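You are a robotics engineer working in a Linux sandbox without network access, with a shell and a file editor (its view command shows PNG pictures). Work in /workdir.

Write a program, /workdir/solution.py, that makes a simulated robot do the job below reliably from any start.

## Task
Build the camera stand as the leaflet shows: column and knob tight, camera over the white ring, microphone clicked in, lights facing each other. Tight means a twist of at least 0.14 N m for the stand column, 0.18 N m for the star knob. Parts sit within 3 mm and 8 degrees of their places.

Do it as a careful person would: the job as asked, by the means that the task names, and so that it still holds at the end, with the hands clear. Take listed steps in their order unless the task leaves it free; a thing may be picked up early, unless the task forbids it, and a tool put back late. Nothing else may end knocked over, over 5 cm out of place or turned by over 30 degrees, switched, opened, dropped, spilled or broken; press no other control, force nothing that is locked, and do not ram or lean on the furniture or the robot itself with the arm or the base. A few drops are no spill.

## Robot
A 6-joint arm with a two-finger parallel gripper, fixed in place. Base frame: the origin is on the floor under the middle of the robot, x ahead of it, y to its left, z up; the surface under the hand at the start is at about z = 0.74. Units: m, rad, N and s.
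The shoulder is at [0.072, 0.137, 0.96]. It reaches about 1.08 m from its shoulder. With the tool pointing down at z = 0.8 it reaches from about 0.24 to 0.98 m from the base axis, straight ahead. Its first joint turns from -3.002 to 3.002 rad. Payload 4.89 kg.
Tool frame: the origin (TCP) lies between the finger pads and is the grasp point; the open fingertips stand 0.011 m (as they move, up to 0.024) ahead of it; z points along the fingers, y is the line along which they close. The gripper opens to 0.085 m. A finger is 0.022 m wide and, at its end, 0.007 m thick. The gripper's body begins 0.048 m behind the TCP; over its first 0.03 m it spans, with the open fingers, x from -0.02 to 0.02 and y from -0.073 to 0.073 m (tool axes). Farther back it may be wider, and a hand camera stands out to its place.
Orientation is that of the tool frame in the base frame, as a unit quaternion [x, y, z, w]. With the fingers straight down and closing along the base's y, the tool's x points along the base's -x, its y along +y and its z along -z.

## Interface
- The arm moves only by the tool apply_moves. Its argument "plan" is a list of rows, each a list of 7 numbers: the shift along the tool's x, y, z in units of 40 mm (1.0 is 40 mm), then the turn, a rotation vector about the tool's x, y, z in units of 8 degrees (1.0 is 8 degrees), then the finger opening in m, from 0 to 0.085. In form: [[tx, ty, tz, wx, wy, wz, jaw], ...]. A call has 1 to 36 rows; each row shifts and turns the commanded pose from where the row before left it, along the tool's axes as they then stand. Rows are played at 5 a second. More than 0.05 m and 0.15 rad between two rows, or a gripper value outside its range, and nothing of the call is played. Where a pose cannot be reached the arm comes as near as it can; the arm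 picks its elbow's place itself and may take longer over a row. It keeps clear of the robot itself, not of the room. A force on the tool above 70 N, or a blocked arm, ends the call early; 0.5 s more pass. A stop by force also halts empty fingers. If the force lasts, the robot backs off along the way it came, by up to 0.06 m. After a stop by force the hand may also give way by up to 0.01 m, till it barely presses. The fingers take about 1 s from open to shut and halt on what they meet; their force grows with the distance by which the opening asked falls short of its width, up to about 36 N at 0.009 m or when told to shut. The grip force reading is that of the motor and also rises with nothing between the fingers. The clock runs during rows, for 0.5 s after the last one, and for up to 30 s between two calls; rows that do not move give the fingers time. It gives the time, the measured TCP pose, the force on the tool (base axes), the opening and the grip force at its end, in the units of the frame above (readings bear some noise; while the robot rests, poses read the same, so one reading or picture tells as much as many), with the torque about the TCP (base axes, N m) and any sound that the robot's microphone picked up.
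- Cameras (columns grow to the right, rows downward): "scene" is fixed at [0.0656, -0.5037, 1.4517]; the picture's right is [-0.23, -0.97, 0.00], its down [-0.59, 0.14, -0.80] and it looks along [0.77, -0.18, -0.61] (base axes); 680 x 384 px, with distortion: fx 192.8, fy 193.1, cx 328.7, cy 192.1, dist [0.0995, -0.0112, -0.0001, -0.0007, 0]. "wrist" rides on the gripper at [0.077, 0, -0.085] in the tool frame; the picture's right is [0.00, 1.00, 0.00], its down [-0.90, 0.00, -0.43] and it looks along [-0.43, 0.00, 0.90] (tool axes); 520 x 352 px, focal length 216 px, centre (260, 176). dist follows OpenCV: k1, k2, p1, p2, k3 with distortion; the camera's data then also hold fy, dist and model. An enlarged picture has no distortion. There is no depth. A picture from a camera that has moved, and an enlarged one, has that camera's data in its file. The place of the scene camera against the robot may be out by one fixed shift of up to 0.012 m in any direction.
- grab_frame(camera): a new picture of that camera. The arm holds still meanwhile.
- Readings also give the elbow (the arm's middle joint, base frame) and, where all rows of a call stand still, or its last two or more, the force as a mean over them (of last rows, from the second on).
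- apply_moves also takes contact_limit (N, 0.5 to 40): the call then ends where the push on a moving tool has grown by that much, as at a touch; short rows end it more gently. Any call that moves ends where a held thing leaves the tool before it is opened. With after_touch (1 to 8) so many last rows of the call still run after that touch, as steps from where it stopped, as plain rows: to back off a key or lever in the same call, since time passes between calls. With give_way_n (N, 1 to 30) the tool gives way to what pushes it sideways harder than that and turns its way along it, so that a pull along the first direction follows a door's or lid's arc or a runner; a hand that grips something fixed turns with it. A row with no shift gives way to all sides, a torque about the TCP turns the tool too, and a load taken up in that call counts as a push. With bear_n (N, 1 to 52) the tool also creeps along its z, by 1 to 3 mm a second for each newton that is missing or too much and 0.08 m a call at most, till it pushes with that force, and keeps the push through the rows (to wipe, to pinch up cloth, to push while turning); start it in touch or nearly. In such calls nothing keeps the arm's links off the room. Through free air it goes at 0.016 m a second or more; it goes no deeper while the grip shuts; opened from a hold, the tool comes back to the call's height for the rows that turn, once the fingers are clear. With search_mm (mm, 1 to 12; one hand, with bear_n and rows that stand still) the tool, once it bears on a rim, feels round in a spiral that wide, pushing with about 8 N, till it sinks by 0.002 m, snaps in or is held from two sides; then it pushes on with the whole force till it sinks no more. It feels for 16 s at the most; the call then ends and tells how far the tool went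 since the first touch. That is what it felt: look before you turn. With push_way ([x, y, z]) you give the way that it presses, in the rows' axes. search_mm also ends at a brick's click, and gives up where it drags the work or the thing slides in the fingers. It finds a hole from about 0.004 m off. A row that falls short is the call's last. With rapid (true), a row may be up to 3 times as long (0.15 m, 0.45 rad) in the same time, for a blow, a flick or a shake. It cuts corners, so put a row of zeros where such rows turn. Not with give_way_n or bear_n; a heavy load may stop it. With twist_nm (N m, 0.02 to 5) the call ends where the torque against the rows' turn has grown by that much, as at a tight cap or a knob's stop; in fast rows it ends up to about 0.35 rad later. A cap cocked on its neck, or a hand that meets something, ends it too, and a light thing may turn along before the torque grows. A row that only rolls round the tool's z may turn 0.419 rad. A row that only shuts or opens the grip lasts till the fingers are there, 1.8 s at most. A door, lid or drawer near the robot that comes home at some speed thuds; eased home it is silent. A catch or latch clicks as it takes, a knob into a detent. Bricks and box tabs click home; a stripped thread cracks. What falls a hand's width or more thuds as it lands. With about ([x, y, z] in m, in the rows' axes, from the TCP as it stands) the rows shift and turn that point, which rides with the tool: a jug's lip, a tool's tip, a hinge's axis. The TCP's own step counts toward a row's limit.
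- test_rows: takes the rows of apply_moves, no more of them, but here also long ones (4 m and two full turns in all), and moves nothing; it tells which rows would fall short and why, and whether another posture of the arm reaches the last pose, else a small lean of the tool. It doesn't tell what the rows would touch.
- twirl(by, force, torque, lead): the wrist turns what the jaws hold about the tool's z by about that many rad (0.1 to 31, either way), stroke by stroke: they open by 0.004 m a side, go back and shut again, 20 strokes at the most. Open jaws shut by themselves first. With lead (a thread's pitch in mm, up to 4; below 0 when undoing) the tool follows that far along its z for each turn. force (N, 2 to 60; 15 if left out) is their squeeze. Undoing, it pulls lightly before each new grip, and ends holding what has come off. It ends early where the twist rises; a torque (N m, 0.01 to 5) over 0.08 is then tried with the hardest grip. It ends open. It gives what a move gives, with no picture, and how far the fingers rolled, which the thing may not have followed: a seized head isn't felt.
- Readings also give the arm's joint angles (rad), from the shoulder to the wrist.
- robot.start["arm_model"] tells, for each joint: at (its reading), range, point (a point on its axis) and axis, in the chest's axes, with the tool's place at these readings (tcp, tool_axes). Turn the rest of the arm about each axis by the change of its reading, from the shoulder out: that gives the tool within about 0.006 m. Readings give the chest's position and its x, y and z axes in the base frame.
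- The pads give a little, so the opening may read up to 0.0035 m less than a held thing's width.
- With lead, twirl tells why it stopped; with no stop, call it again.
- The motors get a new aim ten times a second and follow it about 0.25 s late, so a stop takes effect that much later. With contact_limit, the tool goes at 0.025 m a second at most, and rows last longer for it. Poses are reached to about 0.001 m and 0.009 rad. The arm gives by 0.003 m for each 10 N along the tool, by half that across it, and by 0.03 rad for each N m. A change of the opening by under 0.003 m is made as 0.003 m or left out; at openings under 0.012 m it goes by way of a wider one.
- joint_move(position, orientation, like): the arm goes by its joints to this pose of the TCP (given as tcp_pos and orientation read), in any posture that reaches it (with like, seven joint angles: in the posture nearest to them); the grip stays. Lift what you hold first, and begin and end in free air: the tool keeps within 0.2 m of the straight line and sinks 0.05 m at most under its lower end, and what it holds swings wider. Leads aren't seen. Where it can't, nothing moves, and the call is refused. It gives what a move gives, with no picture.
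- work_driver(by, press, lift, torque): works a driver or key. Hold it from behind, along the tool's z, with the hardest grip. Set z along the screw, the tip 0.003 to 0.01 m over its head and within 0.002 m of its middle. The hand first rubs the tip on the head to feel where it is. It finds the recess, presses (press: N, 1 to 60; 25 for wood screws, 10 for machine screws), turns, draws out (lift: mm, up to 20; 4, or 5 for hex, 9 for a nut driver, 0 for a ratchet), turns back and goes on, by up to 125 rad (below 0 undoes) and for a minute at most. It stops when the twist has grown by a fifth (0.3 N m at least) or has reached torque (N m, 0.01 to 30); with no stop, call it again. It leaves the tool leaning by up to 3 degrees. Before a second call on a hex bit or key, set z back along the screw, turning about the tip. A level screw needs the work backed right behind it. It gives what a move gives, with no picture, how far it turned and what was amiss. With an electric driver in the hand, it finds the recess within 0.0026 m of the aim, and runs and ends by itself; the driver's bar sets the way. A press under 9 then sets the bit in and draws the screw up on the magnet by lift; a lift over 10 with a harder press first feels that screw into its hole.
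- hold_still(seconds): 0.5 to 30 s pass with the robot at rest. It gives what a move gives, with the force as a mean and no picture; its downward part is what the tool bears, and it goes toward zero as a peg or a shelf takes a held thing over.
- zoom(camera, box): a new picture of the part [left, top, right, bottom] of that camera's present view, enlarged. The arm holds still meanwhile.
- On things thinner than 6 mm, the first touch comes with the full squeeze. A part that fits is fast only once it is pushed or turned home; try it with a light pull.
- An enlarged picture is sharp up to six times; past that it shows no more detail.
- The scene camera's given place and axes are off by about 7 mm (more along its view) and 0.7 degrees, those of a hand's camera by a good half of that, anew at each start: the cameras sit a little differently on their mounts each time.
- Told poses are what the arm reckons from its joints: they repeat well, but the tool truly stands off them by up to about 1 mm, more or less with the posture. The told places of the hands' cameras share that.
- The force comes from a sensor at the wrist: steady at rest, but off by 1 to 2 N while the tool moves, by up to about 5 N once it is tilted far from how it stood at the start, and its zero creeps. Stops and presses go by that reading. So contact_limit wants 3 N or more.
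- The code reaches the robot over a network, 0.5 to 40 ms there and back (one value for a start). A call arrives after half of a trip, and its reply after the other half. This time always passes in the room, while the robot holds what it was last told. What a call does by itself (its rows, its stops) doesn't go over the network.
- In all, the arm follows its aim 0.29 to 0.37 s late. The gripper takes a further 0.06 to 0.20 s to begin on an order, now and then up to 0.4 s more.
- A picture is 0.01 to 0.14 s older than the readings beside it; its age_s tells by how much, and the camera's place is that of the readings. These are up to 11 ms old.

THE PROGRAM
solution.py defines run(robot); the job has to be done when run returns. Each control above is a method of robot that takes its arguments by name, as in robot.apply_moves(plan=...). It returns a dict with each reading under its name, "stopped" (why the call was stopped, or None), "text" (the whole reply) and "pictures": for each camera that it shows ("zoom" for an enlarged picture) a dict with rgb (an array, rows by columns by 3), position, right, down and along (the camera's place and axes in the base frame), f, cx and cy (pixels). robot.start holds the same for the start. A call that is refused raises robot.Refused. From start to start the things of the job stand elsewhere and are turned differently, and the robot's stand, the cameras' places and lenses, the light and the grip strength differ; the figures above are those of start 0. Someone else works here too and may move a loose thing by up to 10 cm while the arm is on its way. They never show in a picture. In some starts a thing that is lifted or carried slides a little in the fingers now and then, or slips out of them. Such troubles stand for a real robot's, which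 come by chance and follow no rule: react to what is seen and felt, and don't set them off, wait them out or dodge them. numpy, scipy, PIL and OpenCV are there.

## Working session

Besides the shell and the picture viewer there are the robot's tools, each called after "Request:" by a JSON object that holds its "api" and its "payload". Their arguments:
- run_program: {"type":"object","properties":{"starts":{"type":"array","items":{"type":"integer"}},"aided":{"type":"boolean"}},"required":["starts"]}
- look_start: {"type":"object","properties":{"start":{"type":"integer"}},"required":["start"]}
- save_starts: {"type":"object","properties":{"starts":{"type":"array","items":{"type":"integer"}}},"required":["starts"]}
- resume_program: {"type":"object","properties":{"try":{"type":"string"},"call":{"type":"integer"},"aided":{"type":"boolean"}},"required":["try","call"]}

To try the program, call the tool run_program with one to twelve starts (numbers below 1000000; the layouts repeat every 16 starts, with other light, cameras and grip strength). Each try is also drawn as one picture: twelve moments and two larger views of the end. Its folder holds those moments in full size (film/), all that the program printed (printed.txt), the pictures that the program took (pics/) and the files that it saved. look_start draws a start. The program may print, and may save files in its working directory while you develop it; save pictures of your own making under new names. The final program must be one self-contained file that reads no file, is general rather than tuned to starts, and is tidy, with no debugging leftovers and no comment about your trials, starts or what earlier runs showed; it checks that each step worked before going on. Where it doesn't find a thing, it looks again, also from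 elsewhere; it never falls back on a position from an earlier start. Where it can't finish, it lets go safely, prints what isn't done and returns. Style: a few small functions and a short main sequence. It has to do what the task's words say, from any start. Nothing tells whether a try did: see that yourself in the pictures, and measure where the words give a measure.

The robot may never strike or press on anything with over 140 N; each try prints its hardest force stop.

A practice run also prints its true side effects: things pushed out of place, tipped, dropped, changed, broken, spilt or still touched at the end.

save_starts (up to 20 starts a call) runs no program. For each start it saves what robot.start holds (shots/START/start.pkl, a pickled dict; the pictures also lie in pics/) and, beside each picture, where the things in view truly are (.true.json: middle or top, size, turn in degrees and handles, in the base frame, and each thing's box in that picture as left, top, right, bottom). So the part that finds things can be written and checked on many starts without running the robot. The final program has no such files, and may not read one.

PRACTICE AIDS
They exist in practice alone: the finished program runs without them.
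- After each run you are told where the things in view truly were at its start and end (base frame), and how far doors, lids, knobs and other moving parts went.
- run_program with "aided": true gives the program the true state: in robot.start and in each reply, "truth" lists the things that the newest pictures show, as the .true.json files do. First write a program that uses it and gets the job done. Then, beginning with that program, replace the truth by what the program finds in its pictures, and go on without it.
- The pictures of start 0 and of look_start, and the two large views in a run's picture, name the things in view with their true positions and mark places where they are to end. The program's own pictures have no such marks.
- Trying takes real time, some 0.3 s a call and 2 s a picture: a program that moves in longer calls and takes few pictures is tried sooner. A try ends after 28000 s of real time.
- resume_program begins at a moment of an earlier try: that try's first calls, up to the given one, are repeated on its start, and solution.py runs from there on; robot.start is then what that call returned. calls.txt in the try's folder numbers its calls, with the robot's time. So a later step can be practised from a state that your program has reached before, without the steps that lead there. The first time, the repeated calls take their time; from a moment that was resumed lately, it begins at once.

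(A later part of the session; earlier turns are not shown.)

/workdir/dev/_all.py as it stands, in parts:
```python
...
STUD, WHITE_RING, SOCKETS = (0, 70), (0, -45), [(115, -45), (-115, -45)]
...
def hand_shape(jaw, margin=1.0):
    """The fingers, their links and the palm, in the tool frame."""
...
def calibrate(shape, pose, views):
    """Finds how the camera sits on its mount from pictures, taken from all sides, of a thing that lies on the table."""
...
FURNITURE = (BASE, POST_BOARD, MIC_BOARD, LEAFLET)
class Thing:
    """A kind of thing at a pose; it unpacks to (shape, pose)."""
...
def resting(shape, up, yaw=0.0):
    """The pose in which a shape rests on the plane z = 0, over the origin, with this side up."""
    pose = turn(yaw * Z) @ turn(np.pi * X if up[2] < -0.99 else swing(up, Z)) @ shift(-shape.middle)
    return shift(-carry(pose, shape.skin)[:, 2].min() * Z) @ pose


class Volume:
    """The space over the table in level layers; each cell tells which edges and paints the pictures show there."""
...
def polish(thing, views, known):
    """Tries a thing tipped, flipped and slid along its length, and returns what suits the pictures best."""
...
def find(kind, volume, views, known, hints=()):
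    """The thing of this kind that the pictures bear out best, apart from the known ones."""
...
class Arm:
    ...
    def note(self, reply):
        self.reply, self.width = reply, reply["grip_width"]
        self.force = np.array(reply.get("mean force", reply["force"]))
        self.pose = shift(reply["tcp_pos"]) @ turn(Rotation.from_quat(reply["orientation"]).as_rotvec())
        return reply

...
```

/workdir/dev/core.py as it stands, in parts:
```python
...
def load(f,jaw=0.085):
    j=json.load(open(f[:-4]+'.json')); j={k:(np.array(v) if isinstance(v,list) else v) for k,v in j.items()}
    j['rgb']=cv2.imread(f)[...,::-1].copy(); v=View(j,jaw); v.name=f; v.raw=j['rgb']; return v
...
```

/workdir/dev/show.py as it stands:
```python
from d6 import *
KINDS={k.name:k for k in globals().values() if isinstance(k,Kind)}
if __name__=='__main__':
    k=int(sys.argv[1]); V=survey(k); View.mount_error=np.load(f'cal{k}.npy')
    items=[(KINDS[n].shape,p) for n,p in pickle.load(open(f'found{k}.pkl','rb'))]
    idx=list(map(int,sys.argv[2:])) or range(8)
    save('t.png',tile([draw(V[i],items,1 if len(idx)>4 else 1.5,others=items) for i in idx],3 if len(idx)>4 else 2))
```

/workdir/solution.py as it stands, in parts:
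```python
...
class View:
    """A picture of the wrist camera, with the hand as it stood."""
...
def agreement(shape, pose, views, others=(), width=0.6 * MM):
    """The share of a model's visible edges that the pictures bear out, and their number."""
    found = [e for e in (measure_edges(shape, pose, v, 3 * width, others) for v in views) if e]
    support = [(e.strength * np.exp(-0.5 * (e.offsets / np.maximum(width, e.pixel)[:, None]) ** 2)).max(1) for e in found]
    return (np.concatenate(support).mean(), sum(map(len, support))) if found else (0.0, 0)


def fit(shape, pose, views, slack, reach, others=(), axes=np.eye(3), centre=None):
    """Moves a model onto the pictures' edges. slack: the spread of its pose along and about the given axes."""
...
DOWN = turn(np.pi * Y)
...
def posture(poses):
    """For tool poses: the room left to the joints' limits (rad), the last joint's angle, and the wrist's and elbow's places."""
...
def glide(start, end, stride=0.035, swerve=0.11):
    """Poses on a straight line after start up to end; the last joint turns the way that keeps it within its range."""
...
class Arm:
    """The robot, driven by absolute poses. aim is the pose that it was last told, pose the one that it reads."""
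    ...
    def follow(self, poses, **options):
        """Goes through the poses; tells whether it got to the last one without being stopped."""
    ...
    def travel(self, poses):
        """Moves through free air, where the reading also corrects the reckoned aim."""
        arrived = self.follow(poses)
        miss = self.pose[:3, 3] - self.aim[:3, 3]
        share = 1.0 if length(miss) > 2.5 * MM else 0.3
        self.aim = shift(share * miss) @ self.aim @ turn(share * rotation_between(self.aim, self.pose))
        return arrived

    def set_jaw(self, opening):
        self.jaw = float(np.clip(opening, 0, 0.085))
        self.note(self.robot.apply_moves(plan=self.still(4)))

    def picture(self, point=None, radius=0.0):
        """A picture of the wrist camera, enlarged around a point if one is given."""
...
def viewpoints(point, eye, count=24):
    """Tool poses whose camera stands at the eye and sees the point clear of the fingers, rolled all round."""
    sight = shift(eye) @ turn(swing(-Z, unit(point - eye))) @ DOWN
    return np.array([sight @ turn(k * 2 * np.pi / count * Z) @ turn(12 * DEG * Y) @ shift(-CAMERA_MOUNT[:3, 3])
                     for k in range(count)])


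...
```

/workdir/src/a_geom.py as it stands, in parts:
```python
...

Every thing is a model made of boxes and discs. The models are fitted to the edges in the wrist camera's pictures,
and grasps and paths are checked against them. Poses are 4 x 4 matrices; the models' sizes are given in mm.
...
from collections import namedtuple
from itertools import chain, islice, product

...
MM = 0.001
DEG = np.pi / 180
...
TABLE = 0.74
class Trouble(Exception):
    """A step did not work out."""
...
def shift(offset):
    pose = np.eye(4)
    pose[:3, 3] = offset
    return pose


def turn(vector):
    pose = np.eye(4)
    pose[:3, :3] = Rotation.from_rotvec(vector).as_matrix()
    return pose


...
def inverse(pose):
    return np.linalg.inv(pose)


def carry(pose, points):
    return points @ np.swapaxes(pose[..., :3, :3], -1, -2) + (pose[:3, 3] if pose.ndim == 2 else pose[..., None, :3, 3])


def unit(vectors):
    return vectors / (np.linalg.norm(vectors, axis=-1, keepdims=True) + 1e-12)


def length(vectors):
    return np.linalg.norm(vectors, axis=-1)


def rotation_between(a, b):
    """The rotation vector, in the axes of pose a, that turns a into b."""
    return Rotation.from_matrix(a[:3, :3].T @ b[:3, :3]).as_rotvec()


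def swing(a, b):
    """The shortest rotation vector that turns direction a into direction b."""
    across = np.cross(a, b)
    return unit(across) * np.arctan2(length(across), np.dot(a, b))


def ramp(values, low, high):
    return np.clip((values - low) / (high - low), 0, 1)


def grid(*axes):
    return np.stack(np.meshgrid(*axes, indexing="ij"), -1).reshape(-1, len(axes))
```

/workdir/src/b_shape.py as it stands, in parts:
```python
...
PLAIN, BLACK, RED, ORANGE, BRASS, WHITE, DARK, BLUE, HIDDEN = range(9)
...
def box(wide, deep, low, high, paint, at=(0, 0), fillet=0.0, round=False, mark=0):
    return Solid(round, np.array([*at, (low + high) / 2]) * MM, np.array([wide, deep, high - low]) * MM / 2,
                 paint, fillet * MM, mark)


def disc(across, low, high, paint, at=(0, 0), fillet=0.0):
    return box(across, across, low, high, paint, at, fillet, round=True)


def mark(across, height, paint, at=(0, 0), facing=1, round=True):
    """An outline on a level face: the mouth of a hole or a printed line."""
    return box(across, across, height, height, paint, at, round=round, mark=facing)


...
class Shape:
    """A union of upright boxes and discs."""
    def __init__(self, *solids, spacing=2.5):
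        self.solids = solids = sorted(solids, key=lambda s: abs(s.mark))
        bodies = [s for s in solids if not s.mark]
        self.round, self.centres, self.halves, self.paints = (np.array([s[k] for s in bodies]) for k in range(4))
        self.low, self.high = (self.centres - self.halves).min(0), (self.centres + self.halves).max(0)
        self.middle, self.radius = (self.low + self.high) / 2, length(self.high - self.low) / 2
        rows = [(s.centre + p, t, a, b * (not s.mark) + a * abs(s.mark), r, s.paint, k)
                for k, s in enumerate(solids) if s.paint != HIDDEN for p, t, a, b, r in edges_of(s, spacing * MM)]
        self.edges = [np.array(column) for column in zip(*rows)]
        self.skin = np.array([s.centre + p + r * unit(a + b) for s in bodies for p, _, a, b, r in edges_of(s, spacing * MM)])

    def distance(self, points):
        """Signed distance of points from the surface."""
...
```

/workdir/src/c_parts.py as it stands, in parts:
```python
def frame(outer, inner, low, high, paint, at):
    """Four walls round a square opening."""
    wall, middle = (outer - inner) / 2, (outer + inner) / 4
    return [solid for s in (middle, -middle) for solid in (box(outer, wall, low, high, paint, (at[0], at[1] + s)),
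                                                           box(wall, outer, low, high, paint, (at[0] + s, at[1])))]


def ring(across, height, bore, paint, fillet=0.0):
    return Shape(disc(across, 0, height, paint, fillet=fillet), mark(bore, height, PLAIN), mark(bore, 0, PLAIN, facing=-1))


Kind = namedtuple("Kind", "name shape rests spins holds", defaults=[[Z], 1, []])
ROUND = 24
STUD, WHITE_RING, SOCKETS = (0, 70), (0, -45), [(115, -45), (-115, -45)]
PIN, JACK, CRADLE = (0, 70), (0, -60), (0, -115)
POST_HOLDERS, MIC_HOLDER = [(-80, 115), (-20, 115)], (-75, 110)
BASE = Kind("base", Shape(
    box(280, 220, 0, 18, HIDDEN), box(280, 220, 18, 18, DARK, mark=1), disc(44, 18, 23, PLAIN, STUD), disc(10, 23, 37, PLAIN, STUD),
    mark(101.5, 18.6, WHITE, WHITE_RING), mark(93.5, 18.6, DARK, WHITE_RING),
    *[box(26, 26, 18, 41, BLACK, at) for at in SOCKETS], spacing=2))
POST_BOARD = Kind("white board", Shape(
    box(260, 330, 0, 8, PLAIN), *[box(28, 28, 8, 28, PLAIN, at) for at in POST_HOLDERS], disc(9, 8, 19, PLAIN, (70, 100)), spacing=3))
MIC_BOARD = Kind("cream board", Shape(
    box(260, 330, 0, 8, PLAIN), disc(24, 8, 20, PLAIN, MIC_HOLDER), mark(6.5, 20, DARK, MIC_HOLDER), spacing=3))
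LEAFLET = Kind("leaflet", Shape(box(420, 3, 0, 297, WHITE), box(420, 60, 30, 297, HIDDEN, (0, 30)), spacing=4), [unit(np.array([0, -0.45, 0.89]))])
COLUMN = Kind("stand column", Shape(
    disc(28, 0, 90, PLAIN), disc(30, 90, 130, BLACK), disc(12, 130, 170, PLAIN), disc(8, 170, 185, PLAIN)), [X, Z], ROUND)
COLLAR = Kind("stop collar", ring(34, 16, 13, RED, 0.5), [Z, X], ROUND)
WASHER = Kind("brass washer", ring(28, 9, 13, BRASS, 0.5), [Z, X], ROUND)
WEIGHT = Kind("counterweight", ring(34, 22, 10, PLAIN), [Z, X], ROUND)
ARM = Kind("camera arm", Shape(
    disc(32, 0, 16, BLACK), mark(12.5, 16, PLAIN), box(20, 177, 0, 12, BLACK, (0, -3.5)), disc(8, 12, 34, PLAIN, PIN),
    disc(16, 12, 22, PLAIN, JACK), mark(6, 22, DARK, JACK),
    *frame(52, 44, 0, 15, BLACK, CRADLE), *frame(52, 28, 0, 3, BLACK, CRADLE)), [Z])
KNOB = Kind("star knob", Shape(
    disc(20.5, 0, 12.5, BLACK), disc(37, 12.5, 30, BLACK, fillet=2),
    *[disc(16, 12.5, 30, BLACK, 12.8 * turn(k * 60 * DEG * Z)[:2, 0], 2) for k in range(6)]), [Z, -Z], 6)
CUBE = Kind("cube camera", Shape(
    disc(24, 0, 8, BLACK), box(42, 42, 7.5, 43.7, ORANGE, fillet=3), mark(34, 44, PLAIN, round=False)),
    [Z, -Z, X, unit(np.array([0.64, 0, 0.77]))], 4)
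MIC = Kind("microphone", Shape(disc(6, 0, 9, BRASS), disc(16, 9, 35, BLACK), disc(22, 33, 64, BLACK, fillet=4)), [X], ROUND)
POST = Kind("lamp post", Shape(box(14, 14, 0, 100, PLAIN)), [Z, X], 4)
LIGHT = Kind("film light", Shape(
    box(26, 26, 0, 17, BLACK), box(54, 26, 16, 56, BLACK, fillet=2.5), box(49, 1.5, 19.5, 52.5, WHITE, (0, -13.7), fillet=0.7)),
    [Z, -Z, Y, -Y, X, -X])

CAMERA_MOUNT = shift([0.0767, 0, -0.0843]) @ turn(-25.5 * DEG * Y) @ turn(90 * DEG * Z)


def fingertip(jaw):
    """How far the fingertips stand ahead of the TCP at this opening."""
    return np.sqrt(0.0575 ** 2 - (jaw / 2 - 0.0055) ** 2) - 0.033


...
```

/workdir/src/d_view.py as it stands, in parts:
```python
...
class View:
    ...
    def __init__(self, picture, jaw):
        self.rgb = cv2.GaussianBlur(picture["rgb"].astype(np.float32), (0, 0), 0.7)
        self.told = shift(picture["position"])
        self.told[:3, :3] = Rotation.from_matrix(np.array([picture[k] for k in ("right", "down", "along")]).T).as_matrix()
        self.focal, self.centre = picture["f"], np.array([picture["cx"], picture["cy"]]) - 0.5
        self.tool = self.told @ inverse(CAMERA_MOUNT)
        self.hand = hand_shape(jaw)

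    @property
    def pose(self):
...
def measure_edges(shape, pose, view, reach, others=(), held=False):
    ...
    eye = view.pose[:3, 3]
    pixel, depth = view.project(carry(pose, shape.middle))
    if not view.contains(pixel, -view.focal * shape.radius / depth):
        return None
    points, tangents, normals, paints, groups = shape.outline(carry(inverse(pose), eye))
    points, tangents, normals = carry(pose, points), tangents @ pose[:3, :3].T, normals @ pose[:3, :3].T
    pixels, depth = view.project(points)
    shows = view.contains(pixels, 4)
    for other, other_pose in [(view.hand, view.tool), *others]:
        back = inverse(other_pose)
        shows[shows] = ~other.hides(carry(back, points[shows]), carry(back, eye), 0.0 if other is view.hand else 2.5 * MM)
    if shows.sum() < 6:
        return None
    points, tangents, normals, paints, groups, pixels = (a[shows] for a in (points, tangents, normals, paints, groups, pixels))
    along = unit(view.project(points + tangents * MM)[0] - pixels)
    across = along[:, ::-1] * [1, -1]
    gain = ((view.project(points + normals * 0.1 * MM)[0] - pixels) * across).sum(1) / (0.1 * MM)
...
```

```bash
cd /workdir; python3 - <<'EOF'
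p='/workdir/src/c_parts.py'; s=open(p).read()
old=s[s.index("COLUMN = "):s.index("CAMERA_MOUNT =")]
new='''COLUMN = Kind("stand column", Shape(
    disc(28, 0, 90, PLAIN), disc(30, 90, 130, BLACK), disc(12, 130, 170, PLAIN), disc(8, 170, 185, PLAIN)),
    [X, Z], ROUND, [Hold(122, 30), Hold(105, 30), Hold(72, 28)])
COLLAR = Kind("stop collar", ring(34, 16, 13, RED, 0.5), [Z, X], ROUND, [Hold(8, 34)])
WASHER = Kind("brass washer", ring(28, 9, 13, BRASS, 0.5), [Z, X], ROUND, [Hold(5, 28)])
WEIGHT = Kind("counterweight", ring(34, 22, 10, PLAIN), [Z, X], ROUND, [Hold(12, 34)])
ARM = Kind("camera arm", Shape(
    disc(32, 0, 16, BLACK), mark(12.5, 16, PLAIN), box(20, 177, 0, 12, BLACK, (0, -3.5)), disc(8, 12, 34, PLAIN, PIN),
    disc(16, 12, 22, PLAIN, JACK), mark(6, 22, DARK, JACK),
    *frame(52, 44, 0, 15, BLACK, CRADLE), *frame(52, 28, 0, 3, BLACK, CRADLE)),
    [Z, -Z, X, -X], 1, [Hold(6, 20, 90, -31), Hold(6, 20, 270, -31)])
KNOB = Kind("star knob", Shape(
    disc(20.5, 0, 12.5, BLACK), disc(37, 12.5, 30, BLACK, fillet=2),
    *[disc(16, 12.5, 30, BLACK, 12.8 * turn(k * 60 * DEG * Z)[:2, 0], 2) for k in range(6)]),
    [Z, -Z, unit(np.array([0.76, 0, 0.65]))], 6, [Hold(21, 38.5)])
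CUBE = Kind("cube camera", Shape(
    disc(24, 0, 8, BLACK), box(42, 42, 7.5, 43.7, ORANGE, fillet=3), mark(34, 44, PLAIN, round=False)),
    [Z, -Z, X, unit(np.array([0.64, 0, 0.77]))], 4, [Hold(30, 42)])
MIC = Kind("microphone", Shape(disc(6, 0, 9, BRASS), disc(16, 9, 35, BLACK), disc(22, 33, 64, BLACK, fillet=4)),
           [X], ROUND, [Hold(45, 22)])
POST = Kind("lamp post", Shape(box(14, 14, 0, 100, PLAIN)), [Z, X], 4, [Hold(85, 14)])
LIGHT = Kind("film light", Shape(
    box(26, 26, 0, 17, BLACK), box(54, 26, 16, 56, BLACK, fillet=2.5), box(49, 1.5, 19.5, 52.5, WHITE, (0, -13.7), fillet=0.7)),
    [Z, -Z, Y, -Y, X, -X], 1, [Hold(40, width, yaw) for yaw, width in ((0, 28), (90, 54), (180, 28), (270, 54))])

'''
s=s.replace(old,new)
s=s.replace('ROUND = 24\n','Hold = namedtuple("Hold", "height width yaw along", defaults=[0, 0])\nROUND = 24\n')
open(p,'w').write(s)
EOF
cat > src/g_plan.py <<'EOF'
# ---------------------------------------------------------------- planning

HOME = np.array([0.55, -0.1, 1.05])
FINGER_BALLS = ([(x, 3.75, -z, 4) for x in (-7, 0, 7) for z in (4, 11, 19, 27, 34)] +
                [(x, y, 0, 0) for x in (-11, 11) for y in (0, 7.5)] +
                [(s * x, y, -z, r) for s in (1, -1) for x, y, z, r in ((5, 7, 17, 7), (4, 11, 32, 9), (7, 19, 53, 14))])
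BODY_BALLS = [(0, 45, -70, 24), (0, 14, -72, 20), (80, 20, -104, 30), (50, 10, -118, 28),
              (0, 5, -104, 44), (0, 5, -140, 46), (0, 5, -185, 48)]


def hand_balls(jaw):
    """Rows of x, y, z and radius that fill the hand at this opening."""
    fingers = np.array(FINGER_BALLS) * MM + [0, jaw / 2, fingertip(jaw), 0]
    side = np.vstack([fingers, np.array(BODY_BALLS) * MM])
    return np.vstack([side, side * [1, -1, 1, 1]])


def gaps(points, radii, things):
    """For each set of balls: the least gap between them and the things."""
    gap = np.full(points.shape[:-1], 0.2)
    for thing in things:
        local = carry(inverse(thing.pose), points)
        near = (np.abs(local - thing.shape.middle) < (thing.shape.high - thing.shape.low) / 2 + (radii + 0.03)[:, None]).all(-1)
        gap[near] = np.minimum(gap[near], thing.shape.distance(local[near]))
    return (gap - radii).min(-1)


def clearance(tools, balls, things):
    """How far the balls, which ride on the tool, and the arm's links keep from the things."""
    links = posture(tools)[2]
    links = np.concatenate([links[:, :3], links[:, 2:3] + np.array([0.2, 0.4, 0.6])[:, None] * (links[:, 3:] - links[:, 2:3])], 1)
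    return gaps(np.concatenate([carry(tools, balls[:, :3]), links], 1), np.append(balls[:, 3], [0.07] * 6), things)


Grip = namedtuple("Grip", "poses width cost")


@cache
def grips_of(kind):
    """The ways to hold a kind of thing: tool poses in its frame, one for each of its spins that look the same."""
    spins, grips = [turn(k * 2 * np.pi / kind.spins * Z) for k in range(kind.spins)], []
    for hold, lean, depth in product(kind.holds, np.arange(-165, 181, 15) * DEG, (1, 3.5, 6, 10, 15)):
        width = hold.width * MM
        pose = shift([0, hold.along * MM, hold.height * MM]) @ turn(hold.yaw * DEG * Z) @ DOWN @ turn(lean * Y)
        pose = pose @ shift((depth * MM - fingertip(width)) * Z)
        balls = hand_balls(width + 10 * MM)
        if depth + 11 * abs(np.cos(lean)) > 5 and (kind.shape.distance(carry(pose, balls[:, :3])) > balls[:, 3]).all():
            grips.append(Grip(np.array(spins) @ pose, width, 0.3 * (1 - depth / 15) ** 2 + 0.05 * kind.holds.index(hold) ** 0.5))
    return grips


def rate(tools, width, things, approach):
    """The cost of gripping or letting go at each tool pose; infinite where the hand doesn't fit or reach."""
    costs = np.full(len(tools), np.inf)
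    room = np.minimum(posture(tools)[0], posture(approach(tools))[0])
    good = np.flatnonzero((room > 0.06) & (tools[:, 2, 2] < -0.1) & (np.abs(tools[:, 2, 1]) < 0.6))
    if len(good):
        tools, wide = tools[good], hand_balls(width + 10 * MM)
        gap = np.minimum(clearance(tools, np.vstack([hand_balls(width), wide]), things), clearance(approach(tools), wide, things))
        tilt = np.arccos(np.clip(-tools[:, 2, 2], -1, 1))
        costs[good] = (tilt ** 2 + 3 * tools[:, 2, 1] ** 2 + 0.6 * ramp(room[good], 0.5, 0) ** 2 + 0.25 * ramp(gap, 8 * MM, 1 * MM) +
                       6 * ramp(gap, 1.2 * MM, -1.5 * MM) + np.where(gap < -1.5 * MM, np.inf, 0))
    return costs


def backed_off(tools, distance=0.055):
    return tools @ shift(-distance * Z)


def ratings(kind, pose, things, rise=None):
    """For each grip: the least cost of taking a thing at a pose (or of lowering it there from a rise), and the spin for it."""
    grips = grips_of(kind)
    tools, widths = pose @ np.array([grip.poses for grip in grips]), np.array([grip.width for grip in grips])
    costs = np.zeros(tools.shape[:2])
    approach = backed_off if rise is None else lambda poses: shift(rise * Z) @ poses
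    for width in set(widths):
        costs[widths == width] = rate(tools[widths == width].reshape(-1, 4, 4), width, things, approach).reshape(-1, kind.spins)
    costs += 0.01 * posture(tools)[1] ** 2
    return costs.min(1), costs.argmin(1)


def route(start, goal, balls, things):
    """The corners of a clear way for the tool: straight if that is free, else over the things."""
    ends, best = clearance(np.array([start, goal]), balls, things), (0.0, None)
    for rise, (pull, upright) in product((None, 0, 0.04, 0.09, 0.15, 0.22), ((0, 0), (0.15, 0), (0.3, 0.5), (0.5, 1))):
        corners = [start, goal]
        for end in (goal, start) if rise is not None else ():
            place = np.append(end[:2, 3] + pull * (HOME - end[:3, 3])[:2], max(start[2, 3], goal[2, 3]) + rise)
            corners.insert(1, shift(place) @ turn(upright * swing(end[:3, 2], -Z)) @ shift(-end[:3, 3]) @ end)
        path = np.concatenate([glide(a, b, 0.01, 0.05) for a, b in zip(corners, corners[1:])])
        if posture(path)[0].min() < min(0.03, posture(start)[0] - 0.02):
            continue
        need = np.min([np.minimum(gap - 1.5 * MM + 0.15 * length(path[:, :3, 3] - end[:3, 3]), 20 * MM)
                       for gap, end in zip(ends, (start, goal))], 0)
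        spare = (clearance(path, balls, things) - need).min()
        if spare > 0:
            return corners[1:]
        best = max(best, (spare + 6 * MM, corners[1:]), key=lambda entry: entry[0])
    if best[1] is None:
        raise Trouble("there is no clear way for the hand")
    return best[1]


def free_spots(things, count):
    """Roomy places on the boards and the base, well within reach."""
    tops = {POST_BOARD: 8, MIC_BOARD: 8, BASE: 18.5}
    spots = np.vstack([carry(t.pose, grid(np.arange(-75, 76, 25), np.arange(-60, 61, 20), [tops[t.kind]]) * MM)
                       for t in things if t.kind in tops])
    room = np.min([t.distance(spots + height * Z) - height * (t.kind in tops) * -3 for t in things for height in (0.03, 0.1)], 0)
    merit, chosen = np.minimum(room, 0.09) - 0.1 * np.abs(length(spots[:, :2]) - 0.62), []
    for spot in spots[np.argsort(-merit)]:
        if all(length(spot - other) > 0.1 for other in chosen):
            chosen.append(spot)
    return chosen[:count]


EOF
python3 - <<'EOF'
p='/workdir/src/a_geom.py'; s=open(p).read()
s=s.replace("from itertools","from functools import cache\nfrom itertools")
open(p,'w').write(s)
p='/workdir/src/c_parts.py'; s=open(p).read()
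s=s.replace('''Kind = namedtuple("Kind", "name shape rests spins holds", defaults=[[Z], 1, []])
''','''class Kind:
    """rests: the sides that may be up, the usual one first. spins: how many turns about z look the same."""

    def __init__(self, name, shape, rests=(Z,), spins=1, holds=()):
        self.name, self.shape, self.rests, self.spins, self.holds = name, shape, rests, spins, holds


''')
s=s.replace("CAMERA_MOUNT =",'''ROOM = Kind("table and walls", Shape(
    box(3000, 3000, -100, 0, HIDDEN), box(200, 3000, 0, 900, HIDDEN, (620, 0)),
    *[box(1500, 200, 0, 900, HIDDEN, (0, side * 800)) for side in (1, -1)], spacing=300))

CAMERA_MOUNT =''')
open(p,'w').write(s)
p='/workdir/src/b_shape.py'; s=open(p).read()
s=s.replace("        self.edges = [np.array(column) for column in zip(*rows)]","        self.edges = [np.array(column) for column in zip(*rows)]")
open(p,'w').write(s)
EOF
cat > src/h_work.py <<'EOF'
# ---------------------------------------------------------------- looking, taking and setting down

SEARCH_ORDER = [MIC_BOARD, POST_BOARD, ARM, COLUMN, CUBE, LIGHT, LIGHT, KNOB, MIC, COLLAR, WASHER, WEIGHT, POST, POST, LEAFLET]
SURE = 0.42


class Worker:
    """The robot together with what it knows of the table."""

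    def __init__(self, robot):
        self.robot, self.arm = robot, Arm(robot)
        self.room = Thing(ROOM, shift([0.65, -0.15, TABLE]))
        self.built, self.lying = [], []
        self.held = self.grip = self.grip_pose = None

    def around(self, *without):
        return [thing for thing in self.built + self.lying if thing not in (self.held, *without)]

    def obstacles(self, *without):
        return [self.room, *self.around(*without)]

    def carried(self):
        """The held thing, brought up to date with the hand's pose."""
        self.held.pose = self.arm.pose @ inverse(self.grip_pose)
        return self.held

    def go(self, goal):
        """Moves through free air."""
        balls = hand_balls(self.arm.width)
        if self.held:
            skin = Thing(self.held.kind, inverse(self.grip_pose)).skin()
            balls = np.vstack([balls, np.column_stack([skin, np.full(len(skin), MM)])])
        for corner in route(self.arm.aim, goal, balls, self.obstacles()):
            if length(corner - self.arm.aim).max() > 1e-3 and not self.arm.travel(glide(self.arm.aim, corner)):
                raise Trouble(f"the arm was stopped on its way: {self.arm.reply['stopped']}")
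        self.check_grip()

    def check_grip(self):
        if self.held and abs(self.arm.width - self.grip.width) > 6 * MM:
            raise Trouble(f"the {self.held.kind.name} is not in the fingers")

    def look(self, point, eye, radius, heading=None):
        """A picture of a point from the eye, or from as near to it as the hand can come."""
        like = self.arm.aim if heading is None else turn(heading * DEG * Z) @ DOWN
        tools = np.concatenate([viewpoints(point, eye + pull * (HOME + 0.1 * Z - eye)) for pull in np.arange(6) * 0.1])
        costs = np.repeat(np.arange(6), len(tools) // 6) + [length(rotation_between(like, tool)) for tool in tools]
        costs += 100 * ((posture(tools)[0] < 0.1) | (clearance(tools, hand_balls(self.arm.width), self.obstacles()) < 0.02))
        if costs.min() > 100:
            raise Trouble("there is no place to look from")
        self.go(tools[costs.argmin()])
        return self.arm.picture(point, radius)

    def find_base(self):
        """Finds the base, and with it how the camera sits on the hand."""
        views = [View(self.robot.start["pictures"]["wrist"], self.arm.width)]
        for side in (-0.15, -0.4, 0.15):
            views.append(self.look(np.array([0.65, side, TABLE]), np.array([0.5, side, 1.2]), 0.3, 0))
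            base = find(BASE, Volume(views, (0.68, -0.1), (0.42, 0.6)), views, [])[0][1]
            middle = base.pose[:3, 3]
            if base.score > 0.35:
                around = [self.look(middle, middle + [x, y, 0.36], 0.15, heading)
                          for x, y, heading in ((-0.12, 0, 0), (0, 0.1, 90), (0.05, 0, 180), (0, -0.1, -90))]
                base.pose = calibrate(*base, around)
                if agreement(*base, around) > 0.5:
                    self.built, self.room.pose = [base], shift(middle)
                    spot = carry(base.pose, np.array([*WHITE_RING, 18]) * MM)
                    around += [self.look(spot, spot + 0.2 * Z, 0.06, heading) for heading in (-90, 90)]
                    base.pose = calibrate(*base, around)
                    log('calibrated', base.pose[:3, 3], agreement(*base, around), me())
                    return
                View.mount_error = np.eye(4)
        raise Trouble("the base is nowhere to be seen")

    def survey(self, attempt=0):
        """Looks over the whole table and finds everything that isn't built in yet."""
        middle, step = self.room.pose[:3, 3], 0.06 * ((attempt + 1) % 3 - 1)
        sides = np.array([0.45, 0.22, 0, -0.22, -0.45]) + step
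        views = [self.look(middle + [-0.04, y, 0], middle + [-0.18 + step, 0.9 * y, 0.42], 0.22, 0) for y in sides]
        views += [self.look(middle + [0.17, y, 0], middle + [0.11 - step, 0.9 * y, 0.43], 0.22, 180) for y in sides[::-1]]
        views += [self.look(middle + [0.4, y, 0.05], middle + [0.05, y / 2, 0.42], 0.3, 180) for y in (0.05, -0.3)]
        volume = Volume(views, middle[:2] + [0.1, 0], (0.44, 0.68))
        wanted, self.lying = list(SEARCH_ORDER), []
        for thing in self.built[1:]:
            wanted.remove(thing.kind)
        for kind in wanted:
            boards = [t for t in self.lying if t.kind is POST_BOARD and kind is POST]
            hints = [board.pose @ shift(np.array([*at, 8]) * MM) for board in boards for at in POST_HOLDERS]
            tried = find(kind, volume, views, self.around(), hints)
            if tried and tried[0][0] > 0.3:
                self.lying.append(tried[0][1] if kind in FURNITURE else polish(tried[0][1], views, self.around()))
                log('found', kind.name, self.lying[-1].middle, round(self.lying[-1].score, 2), [round(s, 2) for s, t in tried if length(t.middle - self.lying[-1].middle) > .02][:1])

    def two_pictures(self, tool, point, radius):
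        """Pictures of a point from beside a tool pose and then from that pose, so that they give its depth."""
        views, balls = [], hand_balls(self.arm.width)
        asides = tool @ np.array([shift(offset) for offset in ([-0.08, 0, 0], [-0.07, 0, -0.04], [0, 0.07, -0.02], [0, -0.07, -0.02],
                                                               [0.06, 0, -0.02], [-0.05, 0, -0.09], [0, 0, -0.08])])
        fits = (posture(asides)[0] > 0.05) & (clearance(asides, balls, self.obstacles()) > 12 * MM)
        for pose in [*asides[fits][:1], tool]:
            self.go(pose)
            views.append(self.arm.picture(point, radius))
        return views

    def choose_grip(self, thing, goal, rise, upright):
        """How to take a thing: (grip, spin for taking, spin for setting down, the pose to set it down in first or None)."""
        kind, things = thing.kind, self.obstacles(thing)
        grips = grips_of(kind)
        allowed = np.array([0 if not upright or grip.poses[0][2, 2] < -0.999 else np.inf for grip in grips])
        base_costs = np.array([grip.cost for grip in grips])
        taking, spins = ratings(kind, thing.pose, things)
        placing, final_spins = ratings(kind, goal, things, rise)
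        total = base_costs + taking + placing + allowed
        options = [(total.min(), total.argmin(), final_spins, None)]
        for spot, up, yaw in product(free_spots(self.around(thing), 2), kind.rests, np.arange(8) * 45 * DEG) if total.min() > 2.5 else ():
            if kind.spins == ROUND and abs(up[2]) > 0.99 and yaw:
                continue
            stop = shift(spot) @ resting(kind.shape, up, yaw)
            setting, stop_spins = ratings(kind, stop, things, 0.04)
            first = base_costs + taking + setting
            second = min((base_costs + setting + placing + allowed).min(), 6 - 2 * stop[2, 2])
            options.append((first.min() + second + 0.5, first.argmin(), stop_spins, stop))
        cost, index, last_spins, stop = min(options, key=lambda option: option[0])
        if not np.isfinite(cost):
            raise Trouble(f"the {kind.name} can't be gripped where it lies")
        log('grip', kind.name, round(cost, 2), 'direct', round(total.min(), 2), 'lean', round(np.arccos(-grips[index].poses[0][2, 2]) / DEG), 'stop', None if stop is None else stop[:3, 2:].T.round(3).tolist())
        return grips[index], spins[index], last_spins[index], stop

    def inspect(self, thing, tool):
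        """Measures a lying thing from close by, ending at this tool pose."""
        views = self.two_pictures(tool, thing.middle, thing.shape.radius + 8 * MM)
        seen = polish(thing, views, self.around(thing))
        log('inspect', thing.kind.name, round(seen.score, 2), (seen.middle - thing.middle) / MM, 'z', seen.pose[:3, 2], seen.middle)
        if seen.score < SURE:
            raise Trouble(f"the {thing.kind.name} is not where it was")
        thing.pose = seen.pose

    def take(self, thing, goal, rise, upright):
        """Picks a thing up so that it can be put at the goal, setting it down on the way where it has to be gripped anew."""
        measured_from = None
        for _ in range(9):
            grip, spin, last_spin, stop = self.choose_grip(thing, goal, rise, upright)
            tool = thing.pose @ grip.poses[spin]
            if measured_from is None or length(rotation_between(measured_from, tool)) > 50 * DEG:
                self.arm.set_jaw(0.085)
                self.inspect(thing, measured_from := backed_off(tool))
                continue
            self.grasp(thing, tool, grip, last_spin)
            if stop is None:
                return
            self.set_down(stop)
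            measured_from = None
        raise Trouble(f"the {thing.kind.name} could not be brought into the right grip")

    def grasp(self, thing, tool, grip, spin):
        loose = [other for other in self.around(thing) if other.kind not in (POST_BOARD, MIC_BOARD, BASE)]
        openings = grip.width + np.array([20, 16, 13, 10]) * MM
        self.arm.jaw = next((w for w in openings if clearance(tool[None], hand_balls(w), loose)[0] > 2.5 * MM), openings[-1])
        self.go(backed_off(tool, 0.04))
        if not self.arm.follow([tool], contact_limit=6) and length(self.arm.pose[:3, 3] - tool[:3, 3]) > 3 * MM:
            raise Trouble(f"the fingers met something on the way to the {thing.kind.name}")
        self.arm.set_jaw(0)
        log('grasped', self.arm.width, grip.width, self.arm.force, (inverse(tool) @ self.arm.pose)[:3, 3] / MM)
        self.held, self.grip, self.grip_pose = thing, grip, grip.poses[spin] @ inverse(tool) @ self.arm.pose
        self.grip_pose = self.grip_pose @ shift(-(inverse(tool) @ self.arm.pose)[1, 3] * Y)
        self.check_grip()
        self.arm.follow([shift(0.035 * Z) @ self.arm.aim], contact_limit=25)
        self.check_grip()

    def measure_held(self):
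        """Sees how the held thing sits in the fingers."""
        thing, before = self.carried(), self.grip_pose
        view = self.arm.picture(thing.middle, min(thing.shape.radius + 5 * MM, 0.07))
        centre, axes = self.grip_pose[:3, 3], view.tool[:3, :3]
        tried = [fit(thing.shape, shift(-slip * Z) @ thing.pose, [view], [1.5 * MM, 0.3 * MM, 2 * MM, 0.01, 0.08, 0.01], reach, (), axes, centre)
                 for slip, reach in ((0, 2 * MM), (0, 5 * MM), (5 * MM, 5 * MM), (10 * MM, 5 * MM))]
        scores = [agreement(thing.shape, pose, [view], width=0.4 * MM) for pose in tried]
        self.grip_pose = inverse(tried[np.argmax(scores)]) @ view.tool
        change = inverse(self.grip_pose) @ shift(centre) , inverse(before) @ shift(centre)
        log('held', np.round(scores, 2), (change[0][:3, 3] - change[1][:3, 3]) / MM, rotation_between(self.grip_pose, before) / DEG)
        if max(scores) < 0.3:
            raise Trouble(f"the {thing.kind.name} doesn't sit in the fingers as it should")

    def let_go(self):
        """Opens the fingers a little and draws the hand back."""
        if self.held:
            self.carried()
        self.held = None
        self.arm.set_jaw(self.arm.width + 14 * MM)
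        self.arm.follow([backed_off(self.arm.aim, 0.05)], contact_limit=12)

    def set_down(self, pose):
        self.go(shift(0.03 * Z) @ pose @ self.grip_pose)
        self.measure_held()
        self.go(shift(0.012 * Z) @ pose @ self.grip_pose)
        self.arm.follow([shift(-4 * MM * Z) @ pose @ self.grip_pose], contact_limit=4)
        log('set down', (self.carried().pose[:3, 3] - pose[:3, 3]) / MM, self.arm.force)
        self.let_go()


EOF
cat > dev/x_log.py <<'EOF'
import json, os, pickle, time
np.set_printoptions(precision=4, suppress=True, linewidth=200)
CALLS = [0, 0.0]
def me(): return np.r_[View.mount_error[:3,3]/MM, Rotation.from_matrix(View.mount_error[:3,:3]).as_rotvec()/DEG].round(2)
def log(*a):
    with open('log.txt', 'a') as f: print(f'[{CALLS[0]} {CALLS[1]:.0f}s]', *[np.round(x, 3 if abs(x).max() < 1.5 else 1) if isinstance(x, np.ndarray) else x for x in a], file=f)
class Spy:
    def __init__(self, robot): self.r = robot; self.start = robot.start; self.Refused = robot.Refused
    def __getattr__(self, name):
        def call(**kw):
            r = getattr(self.r, name)(**kw); CALLS[0] += 1; CALLS[1] = r.get('time_s', CALLS[1])
            if r.get('stopped') or name == 'twirl' or 'sound' in r['text'] or 'bear_n' in kw:
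                log('  <', name, {k: v for k, v in kw.items() if k != 'plan'}, ' | '.join(l for l in r['text'].split('\n') if not l.startswith(('time_s', 'orientation', 'joint', 'elbow', 'chest', 'truth', 'finger_force'))))
            return r
        return call
KINDS = {k.name: k for k in list(globals().values()) if isinstance(k, Kind)}
def dump(w, name):
    d = dict(mount=View.mount_error, aim=w.arm.aim, jaw=w.arm.jaw, room=w.room.pose, built=[(t.kind.name, t.pose) for t in w.built], lying=[(t.kind.name, t.pose) for t in w.lying], call=CALLS[0])
    pickle.dump(d, open(f'state_{name}.pkl', 'wb')); log('STATE', name)
def restore(w, f):
    d = pickle.load(open(f, 'rb')); View.mount_error = d['mount']; w.arm.aim = d['aim']; w.arm.jaw = d['jaw']; w.room.pose = d['room']; CALLS[0] = d['call']
    w.built = [Thing(KINDS[n], p) for n, p in d['built']]; w.lying = [Thing(KINDS[n], p) for n, p in d['lying']]
def tell(w, *names):
    r = w.robot.grab_frame(camera='scene'); r2 = w.robot.grab_frame(camera='wrist')
    for t in r.get('truth', []) + r2.get('truth', []):
        if any(n in t['name'] for n in names): log('TRUTH', t['name'], t['centre'], t.get('yaw'), t.get('tilt'), t.get('foot_top_z'))
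EOF
sed -i 's/^_src=.*/_src="".join(open(f).read() for f in sorted(glob.glob("\/workdir\/src\/*.py")))+open("\/workdir\/dev\/x_log.py").read()/' dev/core.py
cat > dev/mk.sh <<'EOF'
#!/bin/bash
# usage: mk.sh [experiment file]
cd /workdir
cat src/*.py dev/x_log.py $1 > solution.py
python3 -c "import ast;ast.parse(open('/workdir/solution.py').read())"
EOF
cat > dev/p1.py <<'EOF'
from show import *
class R: pass
def log(*a): print(*a)
import core; core.log=log
for k in map(int,sys.argv[1:]):
    r=R(); r.start=pickle.load(open(f'/workdir/shots/{k}/start.pkl','rb')); w=Worker(r)
    T=[Thing(KINDS[n],p) for n,p in pickle.load(open(f'found{k}.pkl','rb'))]
    w.built=T[:1]; w.lying=T[1:] if length(T[-1].middle[:2]-T[0].middle[:2]-[.38,-.15])<.15 else T[1:-1]; w.room.pose=shift(T[0].pose[:3,3]); B=T[0].pose
    at=lambda *p: B@shift(np.array(p)*MM)
    for kind,goal,rise,up in ((COLUMN,at(0,70,23),.03,1),(COLLAR,at(0,70,153),.07,0),(ARM,at(0,70,169),.05,0),(WASHER,at(0,70,185),.04,0),(KNOB,at(0,70,194),.03,1),(WEIGHT,at(0,140,181),.04,0),(CUBE,at(0,-45,165),.04,0),(MIC,at(0,10,182),.03,0),
          (POST,at(115,-45,18),.04,0),(POST,at(-115,-45,18),.04,0),(LIGHT,at(115,-45,104)@turn(-np.pi/2*Z),.03,0),(LIGHT,at(-115,-45,104)@turn(np.pi/2*Z),.03,0)):
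        th=[t for t in w.lying if t.kind is kind][0]; t0=time.time()
        try:
            for i in range(3):
                g,s,s2,stop=w.choose_grip(th,goal,rise,up)
                if stop is None: break
                th.pose=stop
        except Trouble as e: print('   TROUBLE',e)
        th.pose=goal; w.lying.remove(th); w.built.append(th)
        if time.time()-t0>3: print('   time',round(time.time()-t0,1))
EOF
cd dev; python3 p1.py 12 5 15
```

```text
grip stand column 2.13 direct inf lean 45 stop [[0.0, 0.0, 1.0], [0.619, -0.01, 0.758]]
grip stand column 0.0 direct 0.0 lean 0 stop None
   time 4.9
grip stop collar 0.44 direct 0.44 lean 0 stop None
grip camera arm 0.43 direct 0.43 lean 0 stop None
grip brass washer 0.94 direct 0.94 lean 15 stop None
grip star knob 0.12 direct 0.12 lean 0 stop None
grip counterweight 0.36 direct 0.36 lean 15 stop None
grip cube camera 0.2 direct 0.2 lean 0 stop None
grip microphone 4.98 direct 6.57 lean 105 stop [[1.0, -0.0, 0.0], [0.611, 0.133, 0.758]]
grip microphone 1.8 direct 1.8 lean 45 stop None
grip lamp post 0.1 direct 0.1 lean 0 stop None
grip lamp post 0.01 direct 0.01 lean 0 stop None
grip film light 0.11 direct 0.11 lean 0 stop None
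grip film light 6.77 direct inf lean 90 stop [[1.0, -0.0, 0.0], [0.575, 0.133, 0.761]]
grip film light 2.23 direct inf lean 45 stop [[0.0, 0.0, 1.0], [0.602, 0.259, 0.748]]
grip film light 0.02 direct 0.02 lean 0 stop None
   time 3.6
grip stand column 2.16 direct inf lean 45 stop [[0.0, 0.0, 1.0], [0.631, 0.032, 0.759]]
grip stand column 0.0 direct 0.0 lean 0 stop None
   time 4.5
grip stop collar 0.47 direct 0.47 lean 0 stop None
grip camera arm 0.38 direct 0.38 lean 0 stop None
grip brass washer 0.65 direct 0.65 lean 0 stop None
grip star knob 0.17 direct 0.17 lean 0 stop None
grip counterweight 0.22 direct 0.22 lean 0 stop None
grip cube camera 0.21 direct 0.21 lean 0 stop None
grip microphone 2.16 direct 2.16 lean 75 stop None
grip lamp post 0.01 direct 0.01 lean 0 stop None
grip lamp post 0.0 direct 0.0 lean 0 stop None
grip film light 0.08 direct 0.08 lean 0 stop None
grip film light 0.02 direct 0.02 lean 0 stop None
grip stand column 2.57 direct inf lean 60 stop [[0.0, 0.0, 1.0], [0.632, -0.022, 0.759]]
grip stand column 0.0 direct 0.0 lean 0 stop None
   time 4.3
grip stop collar 0.49 direct 0.49 lean 0 stop None
grip camera arm 0.44 direct 0.44 lean 0 stop None
grip brass washer 2.67 direct 2.67 lean 30 stop None
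grip star knob 0.05 direct 0.05 lean 0 stop None
grip counterweight 0.18 direct 0.18 lean 0 stop None
grip cube camera 0.2 direct 0.2 lean 0 stop None
grip microphone 1.74 direct 1.74 lean 45 stop None
grip lamp post 0.01 direct 0.01 lean 0 stop None
grip lamp post 0.02 direct 0.02 lean 0 stop None
grip film light 0.05 direct 0.05 lean 0 stop None
grip film light 0.09 direct 0.09 lean 0 stop None
```

```bash
cd /workdir; python3 - <<'EOF'
p='/workdir/src/h_work.py'; s=open(p).read()
old=s[s.index("    def go(self"):s.index("        for corner in route(")]
s=s.replace(old,'''    def balls(self):
        """Balls that fill the hand and what it holds."""
        skin = Thing(self.held.kind, inverse(self.grip_pose)).skin() if self.held else np.zeros((0, 3))
        return np.vstack([hand_balls(self.arm.width), np.column_stack([skin, np.full(len(skin), MM)])])

    def go(self, goal):
        """Moves through free air."""
''')
s=s.replace("route(self.arm.aim, goal, balls, self.obstacles())","route(self.arm.aim, goal, self.balls(), self.obstacles())")
s=s.replace("        views, balls = [], hand_balls(self.arm.width)\n","        views = []\n").replace("clearance(asides, balls, self.obstacles()) > 12 * MM","clearance(asides, self.balls(), self.obstacles()) > 8 * MM")
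s=s.replace("""            views.append(self.arm.picture(point, radius))
""","""            views.append(self.arm.picture(point, radius))
            views[-1].blockers += [tuple(self.carried())] if self.held else []
""")
open(p,'w').write(s)
p='/workdir/src/d_view.py'; s=open(p).read()
s=s.replace("        self.hand = hand_shape(jaw)\n","        self.hand = hand_shape(jaw)\n        self.blockers = [(self.hand, self.tool)]\n")
s=s.replace("[(view.hand, view.tool), *others]","[*view.blockers, *others]")
open(p,'w').write(s)
EOF
cat > src/i_job.py <<'EOF'
# ---------------------------------------------------------------- the leaflet's steps

Step = namedtuple("Step", "kind parent seat depth twist push")


def step(kind, parent, at, height, depth, yaw=0, twist=0.0, push=10):
    """A part goes onto built thing number parent; it is lowered by depth from where the two first meet."""
    return Step(kind, parent, shift(np.array([*at, height]) * MM) @ turn(yaw * DEG * Z), depth * MM, twist, push)


STEPS = [step(COLUMN, 0, STUD, 23, 14, twist=0.3),
         step(COLLAR, 1, (0, 0), 130, 55),
         step(ARM, 1, (0, 0), 146, 39),
         step(WASHER, 1, (0, 0), 162, 23),
         step(KNOB, 1, (0, 0), 171, 14, twist=0.25),
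         step(WEIGHT, 3, PIN, 12, 22),
         step(CUBE, 3, CRADLE, -4.5, 19.5),
         step(MIC, 3, JACK, 13, 9, push=35),
         step(POST, 0, SOCKETS[0], 18, 23),
         step(POST, 0, SOCKETS[1], 18, 23),
         step(LIGHT, 9, (0, 0), 86, 14, yaw=-90),
         step(LIGHT, 10, (0, 0), 86, 14, yaw=90)]


def line_up(worker, step):
    """Brings the held part just over its place, measuring both; returns the tool's pose for the seated part."""
    parent = worker.built[step.parent]
    seat = parent.pose @ step.seat
    entry = carry(seat, step.depth * Z)
    views = worker.two_pictures(shift((step.depth + 0.02) * Z) @ seat @ worker.grip_pose, entry, 0.04)
    others = worker.around(parent)
    slack = [2 * MM, 2 * MM, 1 * MM, 0.002, 0.002, 0.02 if parent.kind is ARM else 0.002]
    pose = fit(*parent, views, slack, 4 * MM, others, centre=carry(step.seat, step.depth * Z))
    score = agreement(parent.shape, pose, views, others)
    log('parent', parent.kind.name, round(score, 2), (carry(pose @ step.seat, step.depth * Z) - entry) / MM, rotation_between(parent.pose, pose) / DEG)
    if score < 0.3:
        raise Trouble(f"the {parent.kind.name} is not where it was")
    parent.pose = pose
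    worker.measure_held()
    seated = parent.pose @ step.seat @ worker.grip_pose
    worker.go(shift((step.depth + 6 * MM) * Z) @ seated)
    return seated


EOF
cat > dev/e4.py <<'EOF'
def run(robot):
    robot=Spy(robot); w=Worker(robot)
    w.find_base(); w.survey(); dump(w,'survey')
    st=STEPS[0]; th=[t for t in w.lying if t.kind is st.kind][0]
    w.take(th,w.built[0].pose@st.seat,st.depth+.02,True)
    seated=line_up(w,st)
    w.arm.follow([seated],contact_limit=5); log('lowered',(w.arm.pose-seated)[:3,3]/MM,w.arm.force)
    tell(w,'column'); dump(w,'colon')
    for i in range(3):
        r=w.arm.note(robot.twirl(by=12,force=30,torque=0.3,lead=1.5)); log('tw',(w.arm.pose-seated)[:3,3]/MM); tell(w,'column')
        if 'twist' in r['text'].split('\n')[0] or r['stopped']: break
EOF
dev/mk.sh dev/e4.py
```

```text
(no output)
```

Request:
{"api": "run_program", "payload": {"starts": [21], "aided": true}}

```text
start 21: the program crashed; ended at 179 s after 66 calls; force stops 0; side effects: none; picture: runs/010_start21/film.png
truly, at the start (base frame, m): camera stand base middle [0.655, -0.043, 0.76], turned -87.0 degrees; stop collar middle [0.719, 0.235, 0.756], turned -123.0 degrees; camera arm middle [0.665, -0.41, 0.765], turned -90.0 degrees; brass washer middle [0.664, 0.249, 0.752], turned -30.0 degrees; counterweight middle [0.623, -0.3, 0.759], turned 95.0 degrees; cube camera middle [0.7, -0.315, 0.77], turned -78.0 degrees; lamp post middle [0.792, 0.359, 0.798], turned -97.0 degrees; film light middle [0.818, 0.205, 0.776], turned -65.0 degrees; lamp post middle [0.785, 0.299, 0.798], turned -97.0 degrees; film light middle [0.721, 0.38, 0.776], turned 30.0 degrees; stand column middle [0.613, 0.274, 0.763], turned 133.0 degrees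; star knob middle [0.554, -0.261, 0.763], turned 26.0 degrees; microphone middle [0.897, -0.205, 0.751], turned 35.0 degrees; white parts board middle [0.669, 0.293, 0.754], turned -97.0 degrees; blue napkin middle [0.698, 0.583, 0.759], its own corners [[0.8, 0.635, 0.741], [0.743, 0.542, 0.741], [0.738, 0.527, 0.749], [0.623, 0.683, 0.743]], 25% lying open
truly, at the end (base frame, m): camera stand base middle [0.6, -0.035, 0.76], turned -85.0 degrees; stop collar middle [0.727, 0.241, 0.756], turned -122.0 degrees; camera arm middle [0.665, -0.41, 0.765], turned -90.0 degrees; brass washer middle [0.664, 0.249, 0.752], turned -30.0 degrees; counterweight middle [0.623, -0.3, 0.759], turned 95.0 degrees; cube camera middle [0.7, -0.315, 0.77], turned -78.0 degrees; lamp post middle [0.792, 0.359, 0.798], turned -97.0 degrees; film light middle [0.818, 0.205, 0.776], turned -65.0 degrees; lamp post middle [0.785, 0.299, 0.798], turned -97.0 degrees; film light middle [0.721, 0.38, 0.776], turned 30.0 degrees; stand column middle [0.719, 0.198, 0.763], turned -147.0 degrees; star knob middle [0.554, -0.261, 0.763], turned 26.0 degrees; microphone middle [0.897, -0.205, 0.751], turned 35.0 degrees; white parts board middle [0.669, 0.293, 0.754], turned -97.0 degrees; cream parts board middle [0.663, -0.34, 0.75], turned -90.0 degrees
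Traceback (most recent call last):
  File "solution.py", line 1086, in run
    w.take(th,w.built[0].pose@st.seat,st.depth+.02,True)
    ~~~~~~^^^^^^^^^^^^^^^^^^^^^^^^^^^^^^^^^^^^^^^^^^^^^^
  File "solution.py", line 957, in take
    self.inspect(thing, measured_from := backed_off(tool))
    ~~~~~~~~~~~~^^^^^^^^^^^^^^^^^^^^^^^^^^^^^^^^^^^^^^^^^^
  File "solution.py", line 946, in inspect
    raise Trouble(f"the {thing.kind.name} is not where it was")
<run_path>.Trouble: the stand column is not where it was
```

```bash
cd /workdir/runs/010_start21; cat log.txt | cut -c1-420; ls; ls pics/*.png | tail -8
```

```text
[15 38s] calibrated [ 0.655 -0.042  0.74 ] 0.598239526847709 [ 1.  -1.1 -5.7 -0.4 -0.4 -0.2]
[41 96s] found cream board [ 0.663 -0.339  0.75 ] 0.59 [np.float64(0.41)]
[41 96s] found white board [0.669 0.293 0.754] 0.39 [np.float64(0.29)]
[41 96s] found camera arm [ 0.665 -0.409  0.766] 0.72 [np.float64(0.67)]
[41 96s] found stand column [0.612 0.276 0.763] 0.47 [np.float64(0.38)]
[41 96s] found cube camera [ 0.7   -0.314  0.77 ] 0.57 [np.float64(0.27)]
[41 96s] found film light [0.818 0.205 0.774] 0.54 [np.float64(0.52)]
[41 96s] found film light [0.722 0.381 0.773] 0.45 [np.float64(0.31)]
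[41 96s] found star knob [ 0.555 -0.261  0.761] 0.64 []
[41 96s] found microphone [ 0.899 -0.205  0.75 ] 0.61 [np.float64(0.25)]
[41 96s] found stop collar [0.719 0.236 0.752] 0.65 [np.float64(0.29)]
[41 96s] found brass washer [0.664 0.25  0.75 ] 0.59 [np.float64(0.22)]
[41 96s] found counterweight [ 0.623 -0.299  0.758] 0.52 [np.float64(0.4)]
[41 96s] found lamp post [0.792 0.359 0.797] 0.39 [np.float64(0.61)]
[41 96s] found lamp post [0.785 0.299 0.798] 0.38 [np.float64(0.35)]
[41 96s] found leaflet [ 1.024 -0.258  0.86 ] 0.5 [np.float64(0.42)]
[41 96s] STATE survey
[41 96s] grip stand column 2.07 direct inf lean 45 stop [[0.0, 0.0, 1.0], [0.611, 0.031, 0.759]]
[47 138s] inspect stand column 0.54 [ 0.628 -0.159 -0.94 ] z [ 0.686 -0.728  0.015] [0.613 0.276 0.762]
[47 138s] grip stand column 2.06 direct inf lean 45 stop [[0.0, 0.0, 1.0], [0.611, 0.031, 0.759]]
[50 149s] grasped 0.0301 0.03 [-0.2 -0.7 -2.4] [0.353 0.183 0.127]
[55 160s] held [0.29 0.32 0.19 0.17] [ 0.216 -0.139  0.509] [ 0.4 -8.8 -1. ]
[57 163s]   < apply_moves {'contact_limit': 4} tcp_pos: [0.6046, 0.0414, 0.894] | force: [0.4, 0.1, -1.8] | moment: [0.12, 0.07, -0.05] | grip_width: 0.0297 | stopped in row 2: the force on the tool changed by as much as was asked; the commanded pose now lies on the row's line, as far along as the tool got
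[57 163s] set down [ 0.326 -0.498  0.803] [ 0.4  0.1 -1.8]
[59 168s] grip stand column 0.0 direct 0.0 lean 0 stop None
[66 179s] inspect stand column 0.05 [ 0.454 -1.069  0.606] z [-0.054 -0.046  0.997] [0.611 0.029 0.852]
calls.txt
film
film.png
log.txt
pics
printed.txt
solution.py
state_survey.pkl
pics/045_zoom.png
pics/050_zoom.png
pics/052_zoom.png
pics/058_zoom.png
pics/060_zoom.png
pics/070_zoom.png
pics/081_zoom.png
pics/083_zoom.png
```

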